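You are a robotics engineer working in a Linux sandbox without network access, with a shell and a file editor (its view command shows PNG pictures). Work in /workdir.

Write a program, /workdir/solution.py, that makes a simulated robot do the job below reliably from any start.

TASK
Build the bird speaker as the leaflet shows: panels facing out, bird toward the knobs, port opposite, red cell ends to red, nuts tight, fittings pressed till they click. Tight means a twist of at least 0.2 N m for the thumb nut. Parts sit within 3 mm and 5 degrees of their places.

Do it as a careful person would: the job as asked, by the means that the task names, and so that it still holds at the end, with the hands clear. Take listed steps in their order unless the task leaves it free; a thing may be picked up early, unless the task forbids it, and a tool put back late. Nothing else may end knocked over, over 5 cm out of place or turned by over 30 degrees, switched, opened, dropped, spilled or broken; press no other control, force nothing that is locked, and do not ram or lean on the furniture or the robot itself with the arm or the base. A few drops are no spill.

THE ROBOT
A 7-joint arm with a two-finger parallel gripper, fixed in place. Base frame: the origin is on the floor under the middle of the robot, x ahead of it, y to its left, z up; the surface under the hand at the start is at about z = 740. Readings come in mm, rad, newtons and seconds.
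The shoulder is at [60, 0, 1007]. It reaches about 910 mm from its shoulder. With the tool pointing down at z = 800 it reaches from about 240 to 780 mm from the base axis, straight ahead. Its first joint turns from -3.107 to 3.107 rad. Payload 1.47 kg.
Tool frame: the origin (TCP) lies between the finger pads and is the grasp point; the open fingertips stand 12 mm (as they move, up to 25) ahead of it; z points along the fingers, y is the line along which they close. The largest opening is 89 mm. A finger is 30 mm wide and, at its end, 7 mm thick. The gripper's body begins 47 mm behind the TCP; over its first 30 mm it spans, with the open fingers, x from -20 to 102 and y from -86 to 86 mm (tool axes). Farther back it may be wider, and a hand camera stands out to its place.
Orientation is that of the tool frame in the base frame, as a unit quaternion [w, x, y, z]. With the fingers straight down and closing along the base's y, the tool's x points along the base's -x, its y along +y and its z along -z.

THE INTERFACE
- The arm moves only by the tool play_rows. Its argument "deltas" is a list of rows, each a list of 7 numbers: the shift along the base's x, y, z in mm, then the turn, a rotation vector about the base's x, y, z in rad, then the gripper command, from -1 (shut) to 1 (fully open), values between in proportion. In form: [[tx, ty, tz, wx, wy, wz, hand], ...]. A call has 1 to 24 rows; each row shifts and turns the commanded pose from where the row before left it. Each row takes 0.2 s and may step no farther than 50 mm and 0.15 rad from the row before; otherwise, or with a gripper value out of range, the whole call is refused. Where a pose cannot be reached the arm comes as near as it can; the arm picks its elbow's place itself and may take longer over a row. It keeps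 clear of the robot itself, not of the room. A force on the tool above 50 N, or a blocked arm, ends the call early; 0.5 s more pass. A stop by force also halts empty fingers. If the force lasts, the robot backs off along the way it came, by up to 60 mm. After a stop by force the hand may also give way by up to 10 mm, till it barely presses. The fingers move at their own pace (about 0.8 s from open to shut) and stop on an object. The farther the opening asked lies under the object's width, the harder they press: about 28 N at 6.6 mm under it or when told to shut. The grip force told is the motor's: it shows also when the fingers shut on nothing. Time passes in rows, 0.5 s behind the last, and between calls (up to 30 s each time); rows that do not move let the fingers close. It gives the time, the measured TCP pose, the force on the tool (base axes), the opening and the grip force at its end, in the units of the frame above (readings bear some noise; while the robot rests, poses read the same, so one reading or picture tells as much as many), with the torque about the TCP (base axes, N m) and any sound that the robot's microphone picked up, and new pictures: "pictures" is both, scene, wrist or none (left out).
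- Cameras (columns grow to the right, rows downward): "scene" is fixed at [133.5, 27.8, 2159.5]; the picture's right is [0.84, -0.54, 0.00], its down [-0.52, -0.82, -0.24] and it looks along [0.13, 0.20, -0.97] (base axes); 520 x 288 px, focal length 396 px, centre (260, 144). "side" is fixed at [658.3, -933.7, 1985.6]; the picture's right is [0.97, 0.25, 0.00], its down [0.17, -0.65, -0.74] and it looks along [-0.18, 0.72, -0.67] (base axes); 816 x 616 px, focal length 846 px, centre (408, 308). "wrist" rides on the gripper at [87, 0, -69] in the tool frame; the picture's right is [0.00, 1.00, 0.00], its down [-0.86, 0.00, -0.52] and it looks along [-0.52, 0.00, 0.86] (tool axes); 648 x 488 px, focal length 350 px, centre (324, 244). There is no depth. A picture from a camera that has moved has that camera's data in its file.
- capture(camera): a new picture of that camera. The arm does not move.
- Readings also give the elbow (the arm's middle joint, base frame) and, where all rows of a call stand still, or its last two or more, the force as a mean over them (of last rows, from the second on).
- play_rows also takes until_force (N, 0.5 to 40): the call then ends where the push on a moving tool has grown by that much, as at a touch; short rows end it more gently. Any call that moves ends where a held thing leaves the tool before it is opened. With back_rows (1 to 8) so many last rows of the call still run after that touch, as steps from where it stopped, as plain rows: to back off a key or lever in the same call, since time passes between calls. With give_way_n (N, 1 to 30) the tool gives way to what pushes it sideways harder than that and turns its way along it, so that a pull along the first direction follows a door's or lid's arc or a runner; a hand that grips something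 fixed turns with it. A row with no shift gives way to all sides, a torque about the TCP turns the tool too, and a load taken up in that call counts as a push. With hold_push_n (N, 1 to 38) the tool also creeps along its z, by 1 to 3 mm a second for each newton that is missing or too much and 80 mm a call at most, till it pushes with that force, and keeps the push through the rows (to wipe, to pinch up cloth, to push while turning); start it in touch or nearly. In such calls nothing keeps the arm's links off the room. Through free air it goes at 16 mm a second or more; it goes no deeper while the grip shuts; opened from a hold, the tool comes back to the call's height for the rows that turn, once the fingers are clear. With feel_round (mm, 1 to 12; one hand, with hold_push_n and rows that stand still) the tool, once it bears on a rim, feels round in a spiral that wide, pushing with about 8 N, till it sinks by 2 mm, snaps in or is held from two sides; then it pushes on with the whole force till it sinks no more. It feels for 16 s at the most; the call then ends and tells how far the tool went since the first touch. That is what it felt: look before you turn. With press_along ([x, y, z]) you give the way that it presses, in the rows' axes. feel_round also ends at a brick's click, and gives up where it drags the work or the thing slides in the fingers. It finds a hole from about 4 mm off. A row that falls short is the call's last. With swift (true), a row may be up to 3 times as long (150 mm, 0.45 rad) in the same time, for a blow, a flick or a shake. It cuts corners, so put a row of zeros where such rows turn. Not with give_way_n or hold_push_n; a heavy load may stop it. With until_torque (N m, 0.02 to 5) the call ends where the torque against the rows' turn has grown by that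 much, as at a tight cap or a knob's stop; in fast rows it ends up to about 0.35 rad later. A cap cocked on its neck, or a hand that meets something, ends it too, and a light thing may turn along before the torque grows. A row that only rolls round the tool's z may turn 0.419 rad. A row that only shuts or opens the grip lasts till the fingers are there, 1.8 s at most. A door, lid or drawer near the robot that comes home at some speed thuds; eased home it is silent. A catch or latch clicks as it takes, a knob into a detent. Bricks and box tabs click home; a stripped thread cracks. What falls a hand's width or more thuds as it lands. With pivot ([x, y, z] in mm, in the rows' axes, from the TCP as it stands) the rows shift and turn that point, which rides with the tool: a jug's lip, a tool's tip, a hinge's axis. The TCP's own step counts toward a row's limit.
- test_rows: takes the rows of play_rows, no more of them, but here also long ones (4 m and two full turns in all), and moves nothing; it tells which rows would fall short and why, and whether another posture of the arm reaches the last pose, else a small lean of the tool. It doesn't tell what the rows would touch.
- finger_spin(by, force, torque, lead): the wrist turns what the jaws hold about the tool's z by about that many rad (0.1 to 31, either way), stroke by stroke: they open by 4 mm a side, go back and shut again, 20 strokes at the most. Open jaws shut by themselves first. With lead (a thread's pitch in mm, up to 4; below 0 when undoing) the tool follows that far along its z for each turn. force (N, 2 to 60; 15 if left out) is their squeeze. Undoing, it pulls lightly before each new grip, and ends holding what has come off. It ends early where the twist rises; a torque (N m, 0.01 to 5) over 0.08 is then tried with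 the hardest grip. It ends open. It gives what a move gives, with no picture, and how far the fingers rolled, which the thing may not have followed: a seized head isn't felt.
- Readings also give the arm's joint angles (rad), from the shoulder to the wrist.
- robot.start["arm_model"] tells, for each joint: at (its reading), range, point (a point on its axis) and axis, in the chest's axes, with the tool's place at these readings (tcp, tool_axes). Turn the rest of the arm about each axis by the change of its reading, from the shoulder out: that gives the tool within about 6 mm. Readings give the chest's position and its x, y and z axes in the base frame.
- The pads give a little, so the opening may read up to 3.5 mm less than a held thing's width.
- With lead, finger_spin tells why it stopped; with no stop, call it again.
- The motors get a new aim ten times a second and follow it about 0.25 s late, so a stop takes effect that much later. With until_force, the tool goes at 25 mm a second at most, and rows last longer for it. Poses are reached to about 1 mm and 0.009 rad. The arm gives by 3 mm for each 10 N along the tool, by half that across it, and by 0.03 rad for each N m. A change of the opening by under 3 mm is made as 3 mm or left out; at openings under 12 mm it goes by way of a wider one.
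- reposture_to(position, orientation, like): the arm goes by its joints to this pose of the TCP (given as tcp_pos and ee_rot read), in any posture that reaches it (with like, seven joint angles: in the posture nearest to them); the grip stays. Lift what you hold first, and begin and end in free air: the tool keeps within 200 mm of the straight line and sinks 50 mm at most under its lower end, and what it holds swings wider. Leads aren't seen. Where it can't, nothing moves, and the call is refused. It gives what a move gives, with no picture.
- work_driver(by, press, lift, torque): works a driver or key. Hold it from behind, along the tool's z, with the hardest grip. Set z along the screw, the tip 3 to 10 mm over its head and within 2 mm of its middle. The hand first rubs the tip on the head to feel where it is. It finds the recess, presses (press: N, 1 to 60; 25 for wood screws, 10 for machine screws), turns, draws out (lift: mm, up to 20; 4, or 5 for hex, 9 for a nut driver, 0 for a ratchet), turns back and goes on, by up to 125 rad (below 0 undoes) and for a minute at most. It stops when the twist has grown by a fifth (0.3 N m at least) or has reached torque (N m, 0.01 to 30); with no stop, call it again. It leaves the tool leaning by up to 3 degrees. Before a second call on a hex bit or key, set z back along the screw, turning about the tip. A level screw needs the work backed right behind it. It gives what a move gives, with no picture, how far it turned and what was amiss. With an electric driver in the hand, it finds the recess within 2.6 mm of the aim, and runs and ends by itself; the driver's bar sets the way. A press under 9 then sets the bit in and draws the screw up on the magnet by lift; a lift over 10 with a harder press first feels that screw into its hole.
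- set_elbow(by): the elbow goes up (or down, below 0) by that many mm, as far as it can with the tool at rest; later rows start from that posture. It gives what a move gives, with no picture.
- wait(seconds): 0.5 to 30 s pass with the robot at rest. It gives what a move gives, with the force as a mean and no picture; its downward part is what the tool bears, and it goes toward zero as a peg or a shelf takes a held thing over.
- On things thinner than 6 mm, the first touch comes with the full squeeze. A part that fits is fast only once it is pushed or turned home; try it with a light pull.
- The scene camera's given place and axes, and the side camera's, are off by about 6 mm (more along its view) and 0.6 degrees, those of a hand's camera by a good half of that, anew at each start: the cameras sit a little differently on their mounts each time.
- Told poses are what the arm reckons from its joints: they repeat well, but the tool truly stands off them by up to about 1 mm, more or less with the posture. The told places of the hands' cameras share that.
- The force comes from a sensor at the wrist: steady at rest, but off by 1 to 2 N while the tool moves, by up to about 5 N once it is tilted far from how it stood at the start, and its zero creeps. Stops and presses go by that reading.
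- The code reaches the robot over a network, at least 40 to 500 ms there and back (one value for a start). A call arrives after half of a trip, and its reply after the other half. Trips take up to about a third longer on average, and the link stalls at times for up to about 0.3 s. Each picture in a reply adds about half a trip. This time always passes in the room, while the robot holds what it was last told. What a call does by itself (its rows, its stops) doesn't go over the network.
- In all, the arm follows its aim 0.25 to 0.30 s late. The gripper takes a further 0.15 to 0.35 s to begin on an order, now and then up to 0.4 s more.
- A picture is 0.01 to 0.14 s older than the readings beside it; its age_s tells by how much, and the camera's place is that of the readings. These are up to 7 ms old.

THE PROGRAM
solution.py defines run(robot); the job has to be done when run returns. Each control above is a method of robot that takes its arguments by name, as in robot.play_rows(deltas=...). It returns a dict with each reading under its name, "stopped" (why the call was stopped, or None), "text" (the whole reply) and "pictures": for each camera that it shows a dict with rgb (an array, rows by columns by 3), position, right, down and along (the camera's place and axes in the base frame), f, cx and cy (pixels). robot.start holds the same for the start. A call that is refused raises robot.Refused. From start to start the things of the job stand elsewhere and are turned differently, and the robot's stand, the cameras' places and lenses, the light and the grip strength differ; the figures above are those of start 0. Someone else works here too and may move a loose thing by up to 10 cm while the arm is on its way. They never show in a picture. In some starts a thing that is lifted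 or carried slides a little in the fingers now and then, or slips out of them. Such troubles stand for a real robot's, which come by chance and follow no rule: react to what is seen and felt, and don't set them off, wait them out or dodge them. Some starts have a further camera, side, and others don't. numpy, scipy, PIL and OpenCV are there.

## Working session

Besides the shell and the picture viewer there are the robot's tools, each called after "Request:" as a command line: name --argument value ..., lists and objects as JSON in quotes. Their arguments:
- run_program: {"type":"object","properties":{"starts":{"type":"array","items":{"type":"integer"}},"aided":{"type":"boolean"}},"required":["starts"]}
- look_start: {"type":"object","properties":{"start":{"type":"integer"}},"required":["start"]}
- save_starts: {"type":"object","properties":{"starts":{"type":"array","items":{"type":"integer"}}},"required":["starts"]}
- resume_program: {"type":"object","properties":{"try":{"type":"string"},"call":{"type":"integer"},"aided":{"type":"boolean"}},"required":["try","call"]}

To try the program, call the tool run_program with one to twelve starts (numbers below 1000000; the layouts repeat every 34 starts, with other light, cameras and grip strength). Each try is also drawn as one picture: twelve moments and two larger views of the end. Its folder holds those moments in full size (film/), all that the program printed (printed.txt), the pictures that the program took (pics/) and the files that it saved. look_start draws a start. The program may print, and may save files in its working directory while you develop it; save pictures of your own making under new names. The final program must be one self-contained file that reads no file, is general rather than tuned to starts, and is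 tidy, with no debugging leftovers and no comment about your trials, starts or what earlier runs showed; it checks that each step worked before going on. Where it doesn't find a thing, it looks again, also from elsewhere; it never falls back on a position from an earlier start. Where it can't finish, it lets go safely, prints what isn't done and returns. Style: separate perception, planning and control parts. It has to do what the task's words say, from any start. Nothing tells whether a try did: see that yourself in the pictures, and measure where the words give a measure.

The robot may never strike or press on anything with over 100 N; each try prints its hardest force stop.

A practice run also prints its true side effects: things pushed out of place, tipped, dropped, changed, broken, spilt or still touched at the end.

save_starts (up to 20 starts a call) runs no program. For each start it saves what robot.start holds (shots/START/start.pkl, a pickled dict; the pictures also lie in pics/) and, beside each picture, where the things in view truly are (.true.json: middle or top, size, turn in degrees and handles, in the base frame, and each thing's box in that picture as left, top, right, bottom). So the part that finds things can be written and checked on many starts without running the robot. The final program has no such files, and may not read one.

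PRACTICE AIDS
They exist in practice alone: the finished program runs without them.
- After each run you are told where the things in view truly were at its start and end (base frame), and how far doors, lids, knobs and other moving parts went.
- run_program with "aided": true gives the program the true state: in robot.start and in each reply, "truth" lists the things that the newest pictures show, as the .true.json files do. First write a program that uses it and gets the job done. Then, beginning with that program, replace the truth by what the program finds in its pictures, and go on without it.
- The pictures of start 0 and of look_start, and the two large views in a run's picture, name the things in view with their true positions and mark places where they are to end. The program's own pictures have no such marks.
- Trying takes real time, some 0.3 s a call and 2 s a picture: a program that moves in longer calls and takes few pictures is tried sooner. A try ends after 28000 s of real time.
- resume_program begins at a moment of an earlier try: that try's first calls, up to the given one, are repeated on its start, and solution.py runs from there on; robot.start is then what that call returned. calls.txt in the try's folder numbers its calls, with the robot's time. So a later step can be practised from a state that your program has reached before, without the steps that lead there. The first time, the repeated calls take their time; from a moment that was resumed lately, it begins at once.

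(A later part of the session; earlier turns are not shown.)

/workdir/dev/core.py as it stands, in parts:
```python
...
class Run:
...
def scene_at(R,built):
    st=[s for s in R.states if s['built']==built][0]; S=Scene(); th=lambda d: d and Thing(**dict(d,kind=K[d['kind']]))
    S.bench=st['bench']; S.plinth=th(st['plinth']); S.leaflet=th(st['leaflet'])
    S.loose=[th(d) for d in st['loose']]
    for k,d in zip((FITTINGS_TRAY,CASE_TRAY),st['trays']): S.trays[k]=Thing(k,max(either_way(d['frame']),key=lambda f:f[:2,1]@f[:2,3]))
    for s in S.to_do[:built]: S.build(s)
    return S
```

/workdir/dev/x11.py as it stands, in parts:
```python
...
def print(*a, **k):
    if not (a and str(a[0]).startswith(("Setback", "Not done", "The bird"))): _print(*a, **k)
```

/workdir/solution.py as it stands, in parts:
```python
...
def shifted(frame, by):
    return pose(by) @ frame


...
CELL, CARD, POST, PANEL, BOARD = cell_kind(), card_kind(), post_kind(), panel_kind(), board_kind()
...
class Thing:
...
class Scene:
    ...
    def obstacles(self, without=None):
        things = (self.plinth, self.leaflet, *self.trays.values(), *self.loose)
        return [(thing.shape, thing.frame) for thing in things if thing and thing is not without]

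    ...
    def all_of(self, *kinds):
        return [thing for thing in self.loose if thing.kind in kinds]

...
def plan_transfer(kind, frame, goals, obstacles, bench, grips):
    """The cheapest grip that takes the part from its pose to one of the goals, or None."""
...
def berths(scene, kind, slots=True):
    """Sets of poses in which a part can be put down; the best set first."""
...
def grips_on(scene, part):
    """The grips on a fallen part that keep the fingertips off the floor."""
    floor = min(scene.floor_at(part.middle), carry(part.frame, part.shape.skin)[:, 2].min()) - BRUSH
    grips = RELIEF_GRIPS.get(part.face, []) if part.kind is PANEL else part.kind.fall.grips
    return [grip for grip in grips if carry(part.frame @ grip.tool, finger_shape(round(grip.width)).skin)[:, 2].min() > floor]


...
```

View /workdir/v/ends.png

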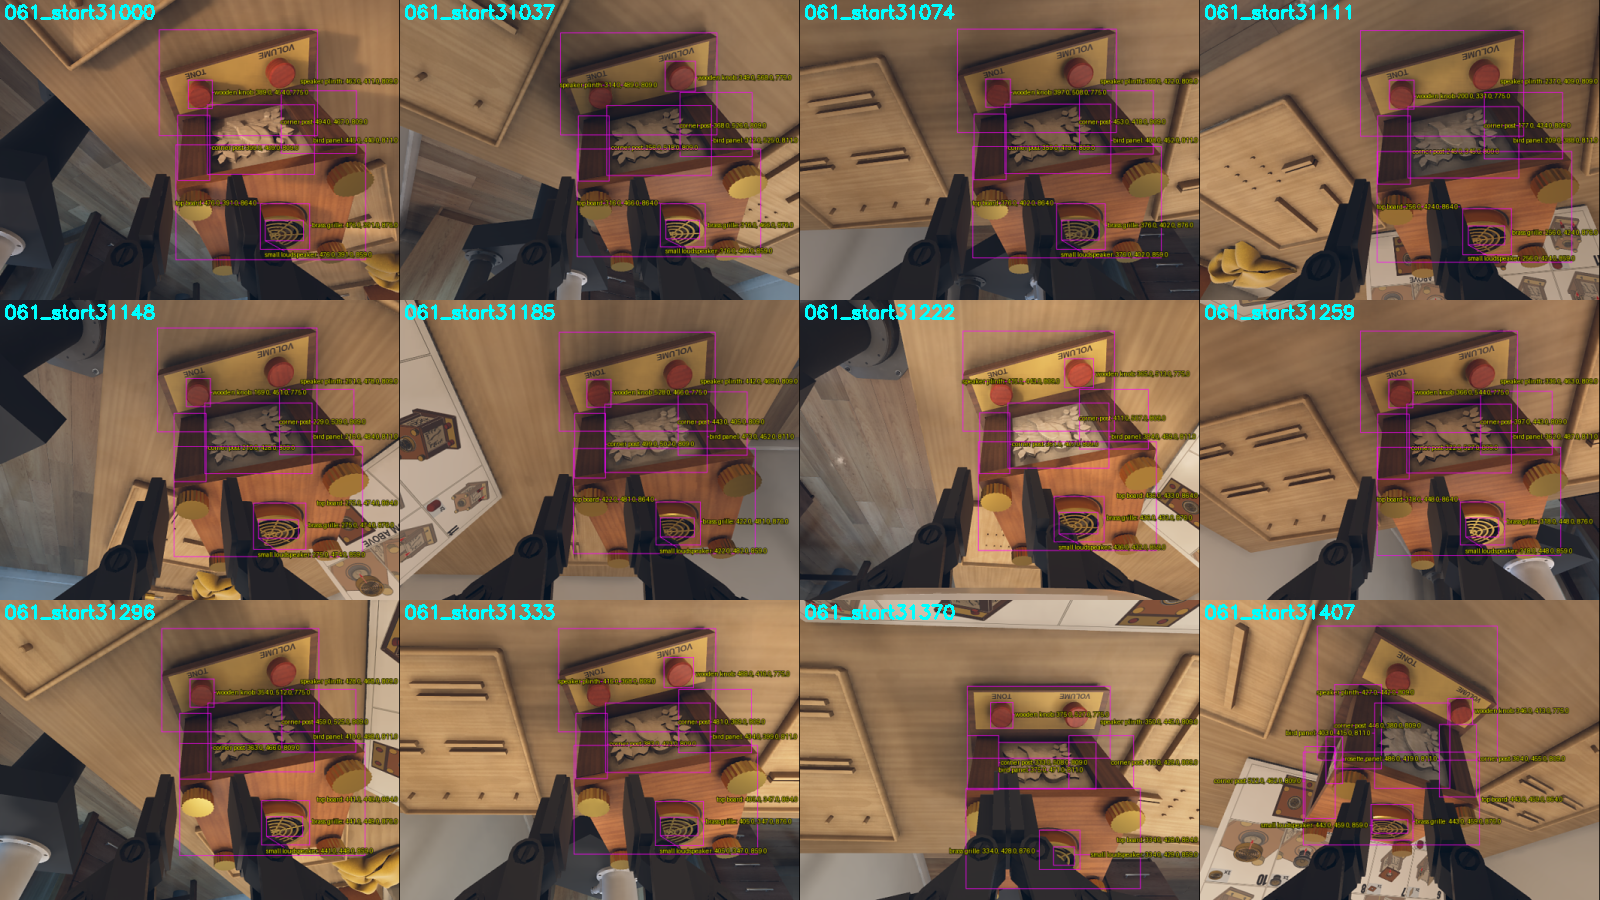

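View /workdir/v/cells.png

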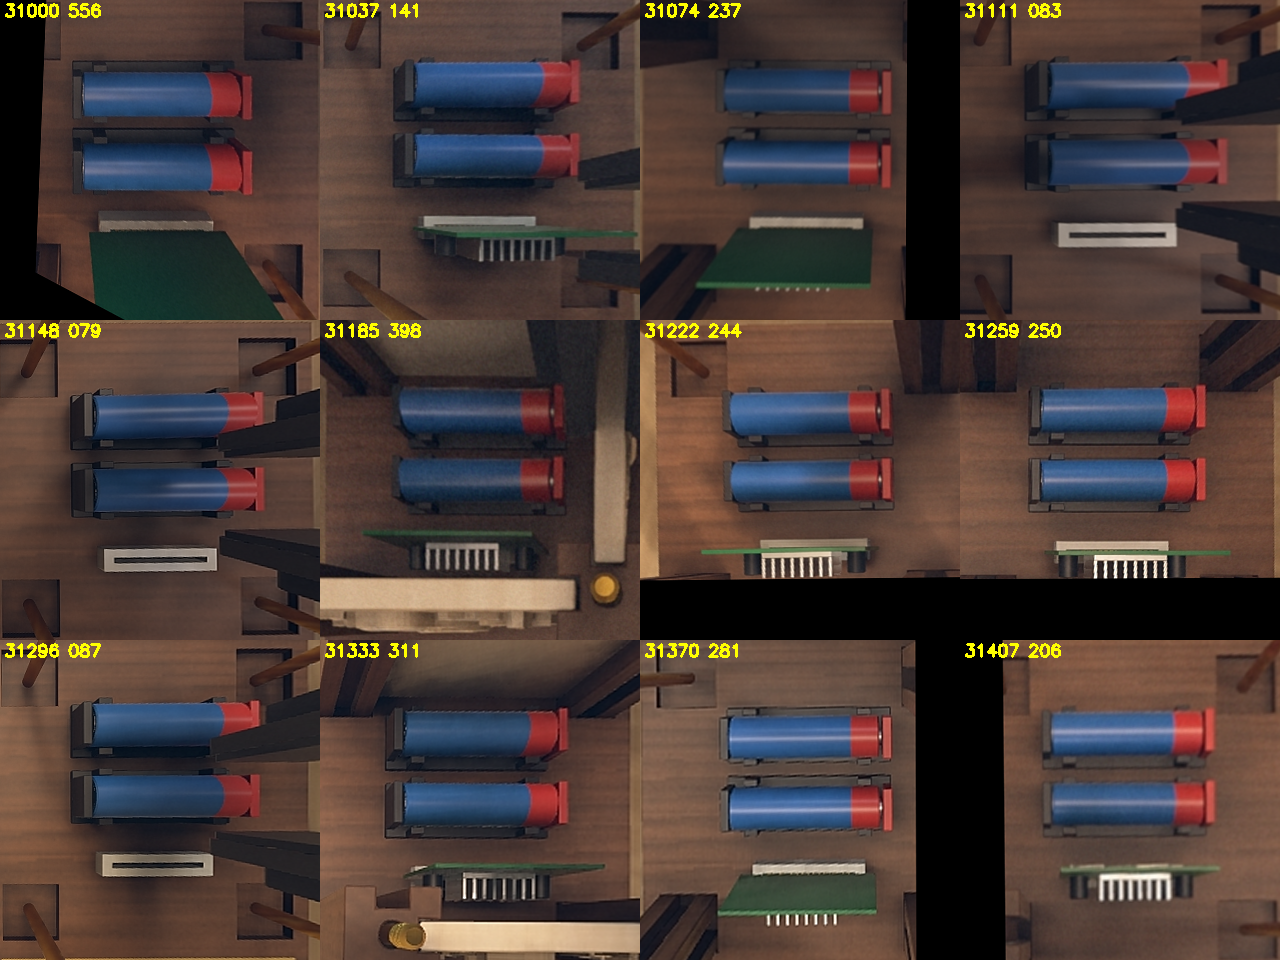

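```bash
cd /workdir && cat > dev/strip.py <<'EOF'
import sys,glob,cv2,numpy as np
run,a,b=sys.argv[1],int(sys.argv[2]),int(sys.argv[3]); k=int(sys.argv[4]) if len(sys.argv)>4 else 1
F=sorted(glob.glob(f'runs/{run}/pics/*_wrist.png'),key=lambda f:int(f.split('/')[-1].split('_')[0]))
F=[f for f in F if a<=int(f.split('/')[-1].split('_')[0])<=b][::k]
T=[]
for f in F:
    im=(255*(cv2.imread(f)/255.)**.7).astype('u1'); t=cv2.resize(im,(324,244),interpolation=cv2.INTER_AREA); cv2.putText(t,f.split('/')[-1].split('_')[0],(4,18),0,.6,(0,255,255),2); T.append(t)
while len(T)%6: T.append(T[0]*0)
cv2.imwrite(sys.argv[5] if len(sys.argv)>5 else 'v/m.png',np.vstack([np.hstack(T[i:i+6]) for i in range(0,len(T),6)])); print(len(F))
EOF
python3 dev/strip.py 061_start31370 140 290 1; head -5 runs/061_start31370/calls.txt; grep -v "play_rows$" runs/061_start31370/calls.txt | head -30
```

```text
33
1 5.1 s play_rows
2 6.1 s reposture_to
3 8.2 s play_rows
4 14.2 s play_rows
5 17.9 s play_rows
2 6.1 s reposture_to
434 1081.0 s finger_spin
438 1147.4 s finger_spin
442 1219.2 s finger_spin
444 1232.8 s finger_spin
464 1330.9 s finger_spin
466 1394.6 s finger_spin
469 1431.8 s finger_spin
473 1447.8 s finger_spin
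496 1548.7 s finger_spin
498 1613.0 s finger_spin
501 1662.7 s finger_spin
504 1745.5 s finger_spin
508 1796.4 s finger_spin
510 1809.4 s finger_spin
529 1907.0 s finger_spin
532 1971.8 s finger_spin
535 2019.6 s finger_spin
538 2034.7 s finger_spin
555 2105.2 s reposture_to
```

View /workdir/v/m.png

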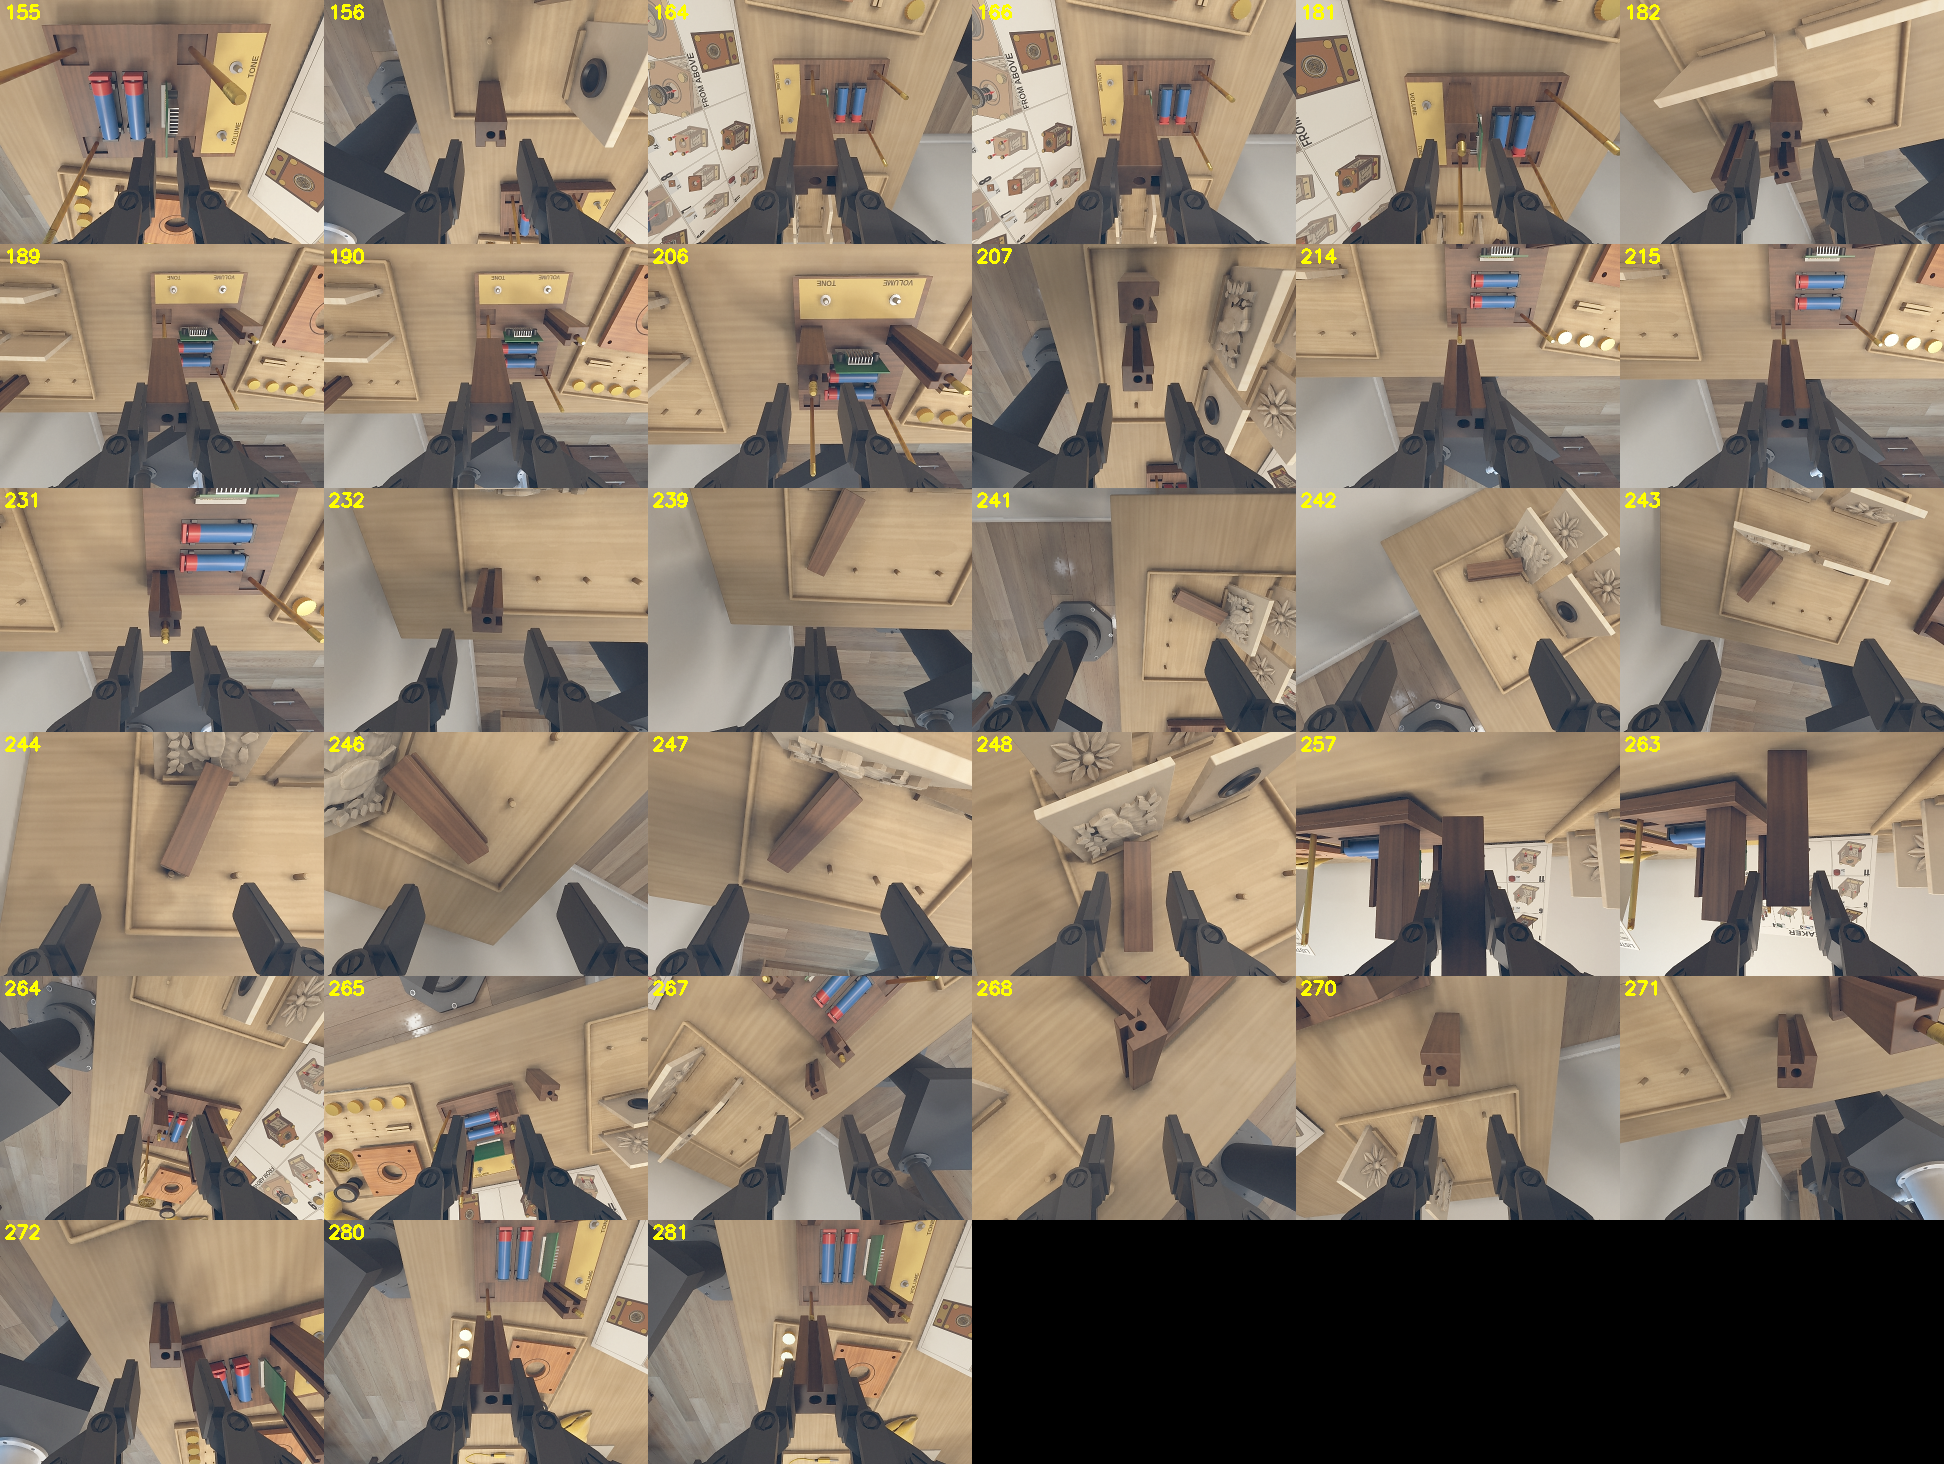

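```bash
cd /workdir; ls runs/061_start31000/pics/*_wrist.png | wc -l; python3 dev/strip.py 061_start31000 130 620 3
```

```text
404
85
```

View /workdir/v/m.png

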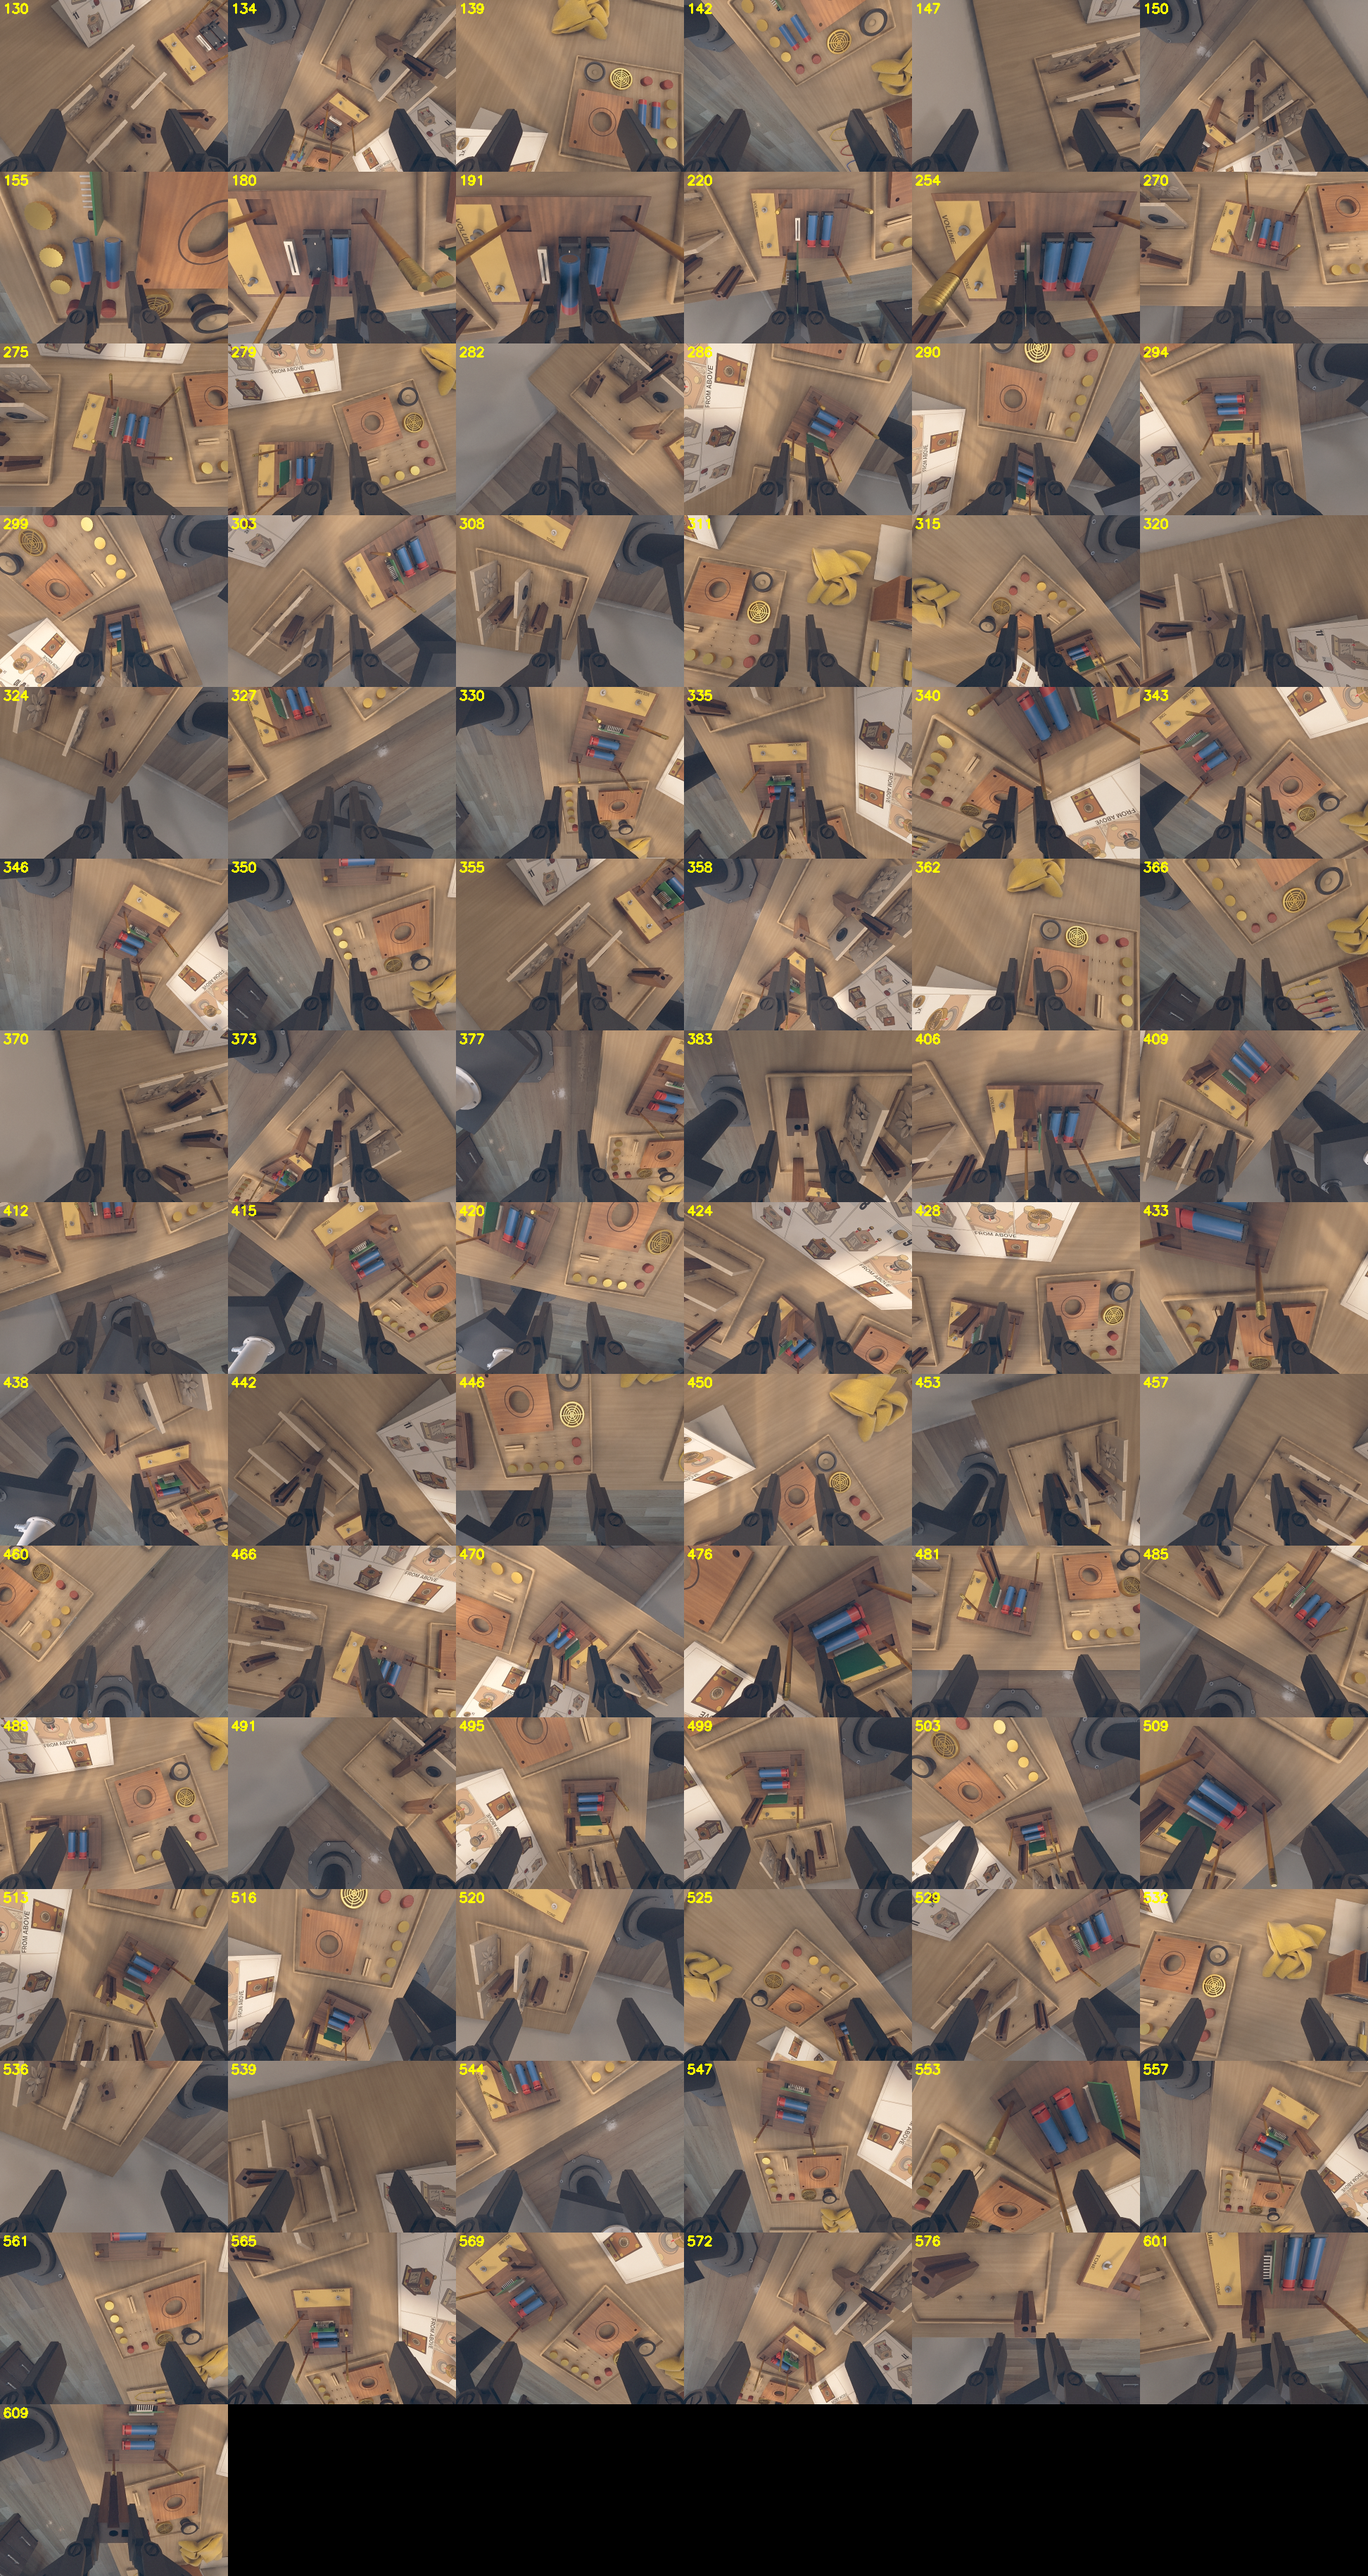

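```bash
cd /workdir; nproc; for d in runs/061_*; do echo $d $(stat -c %y $d/solution.py $d/film.png | cut -c12-19); done; cat > dev/t62.py <<'EOF'
exec(open('/workdir/dev/core.py').read())
import multiprocessing as mp
def job(a):
    name,built=a
    R=Run(name); S=scene_at(R,built); post=S.all_of(POST)[0]; S.loose.remove(post)
    sets=list(berths(S,POST)); flats=sets[2]; rng=np.random.default_rng(built); out=[]; t=time.time()
    for k in rng.permutation(len(flats))[:8]:
        part=Thing(POST,shifted(flats[k],-Z)); S.loose.append(part)
        goals=next(berths(S,POST)); plan=plan_transfer(POST,part.frame,goals,S.obstacles(without=part),S.bench,grips_on(S,part))
        out.append(round(float(plan.cost),1) if plan else None); S.loose.remove(part)
    return name,built,len(flats),out,round(time.time()-t)
jobs=[(n,b) for n in ('058_start131','058_start140','058_start158','058_start164') for b in (3,6)]
with mp.Pool(4) as p:
    for r in p.imap(job,jobs): print(r,flush=True)
EOF
OMP_NUM_THREADS=1 timeout 400 python3 dev/t62.py
```

```text
2
runs/061_start31000 03:50:17 00:00:00
runs/061_start31037 03:49:55 00:00:00
runs/061_start31074 03:49:56 00:00:00
runs/061_start31111 03:50:33 00:00:00
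runs/061_start31148 03:50:12 00:00:00
runs/061_start31185 03:50:36 00:00:00
runs/061_start31222 03:50:12 00:00:00
runs/061_start31259 03:50:34 00:00:00
runs/061_start31296 03:50:17 00:00:00
runs/061_start31333 03:50:33 00:00:00
runs/061_start31370 03:49:55 00:00:00
runs/061_start31407 03:49:50 00:00:00
('058_start131', 3, 22, [None, None, None, 4.4, None, None, 12.7, None], 11)
('058_start131', 6, 28, [2.5, 3.5, None, 3.9, None, None, None, 1.1], 10)
('058_start140', 3, 22, [8.2, 8.7, 3.3, None, 8.2, None, 3.1, None], 13)
('058_start140', 6, 26, [15.3, None, None, 10.0, None, 2.9, None, 2.4], 14)
('058_start158', 3, 42, [None, 8.7, None, 8.5, 3.8, 12.5, None, None], 14)
('058_start158', 6, 44, [None, None, None, 2.7, 6.5, None, None, 15.8], 9)
('058_start164', 3, 34, [None, 3.2, 12.7, 4.9, 4.8, None, None, 3.2], 12)
('058_start164', 6, 36, [1.3, 3.2, None, 1.4, 3.8, None, None, None], 11)
```

```bash
cd /workdir && for d in runs/061_*; do cmp solution.py $d/solution.py || echo DIFFERS $d; done; echo compared; grep -n -i -E "\bopen\(|pickle|truth|np\.load|imread|imwrite|debug|trial|earlier run|start [0-9]" solution.py; grep -n "print(" solution.py; python3 -m py_compile solution.py && echo compiles; grep -c -E "left the (tool|fingers)" runs/061_*/printed.txt
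```

```text
compared
2766:            print(f"Setback: {setback}.")
2782:        print(f"Not done: {', '.join(step.name for step in scene.to_do)}." if scene.to_do else "The bird speaker is built.")
compiles
runs/061_start31000/printed.txt:1
runs/061_start31037/printed.txt:0
runs/061_start31074/printed.txt:1
runs/061_start31111/printed.txt:0
runs/061_start31148/printed.txt:2
runs/061_start31185/printed.txt:1
runs/061_start31222/printed.txt:0
runs/061_start31259/printed.txt:0
runs/061_start31296/printed.txt:0
runs/061_start31333/printed.txt:0
runs/061_start31370/printed.txt:2
runs/061_start31407/printed.txt:0
```

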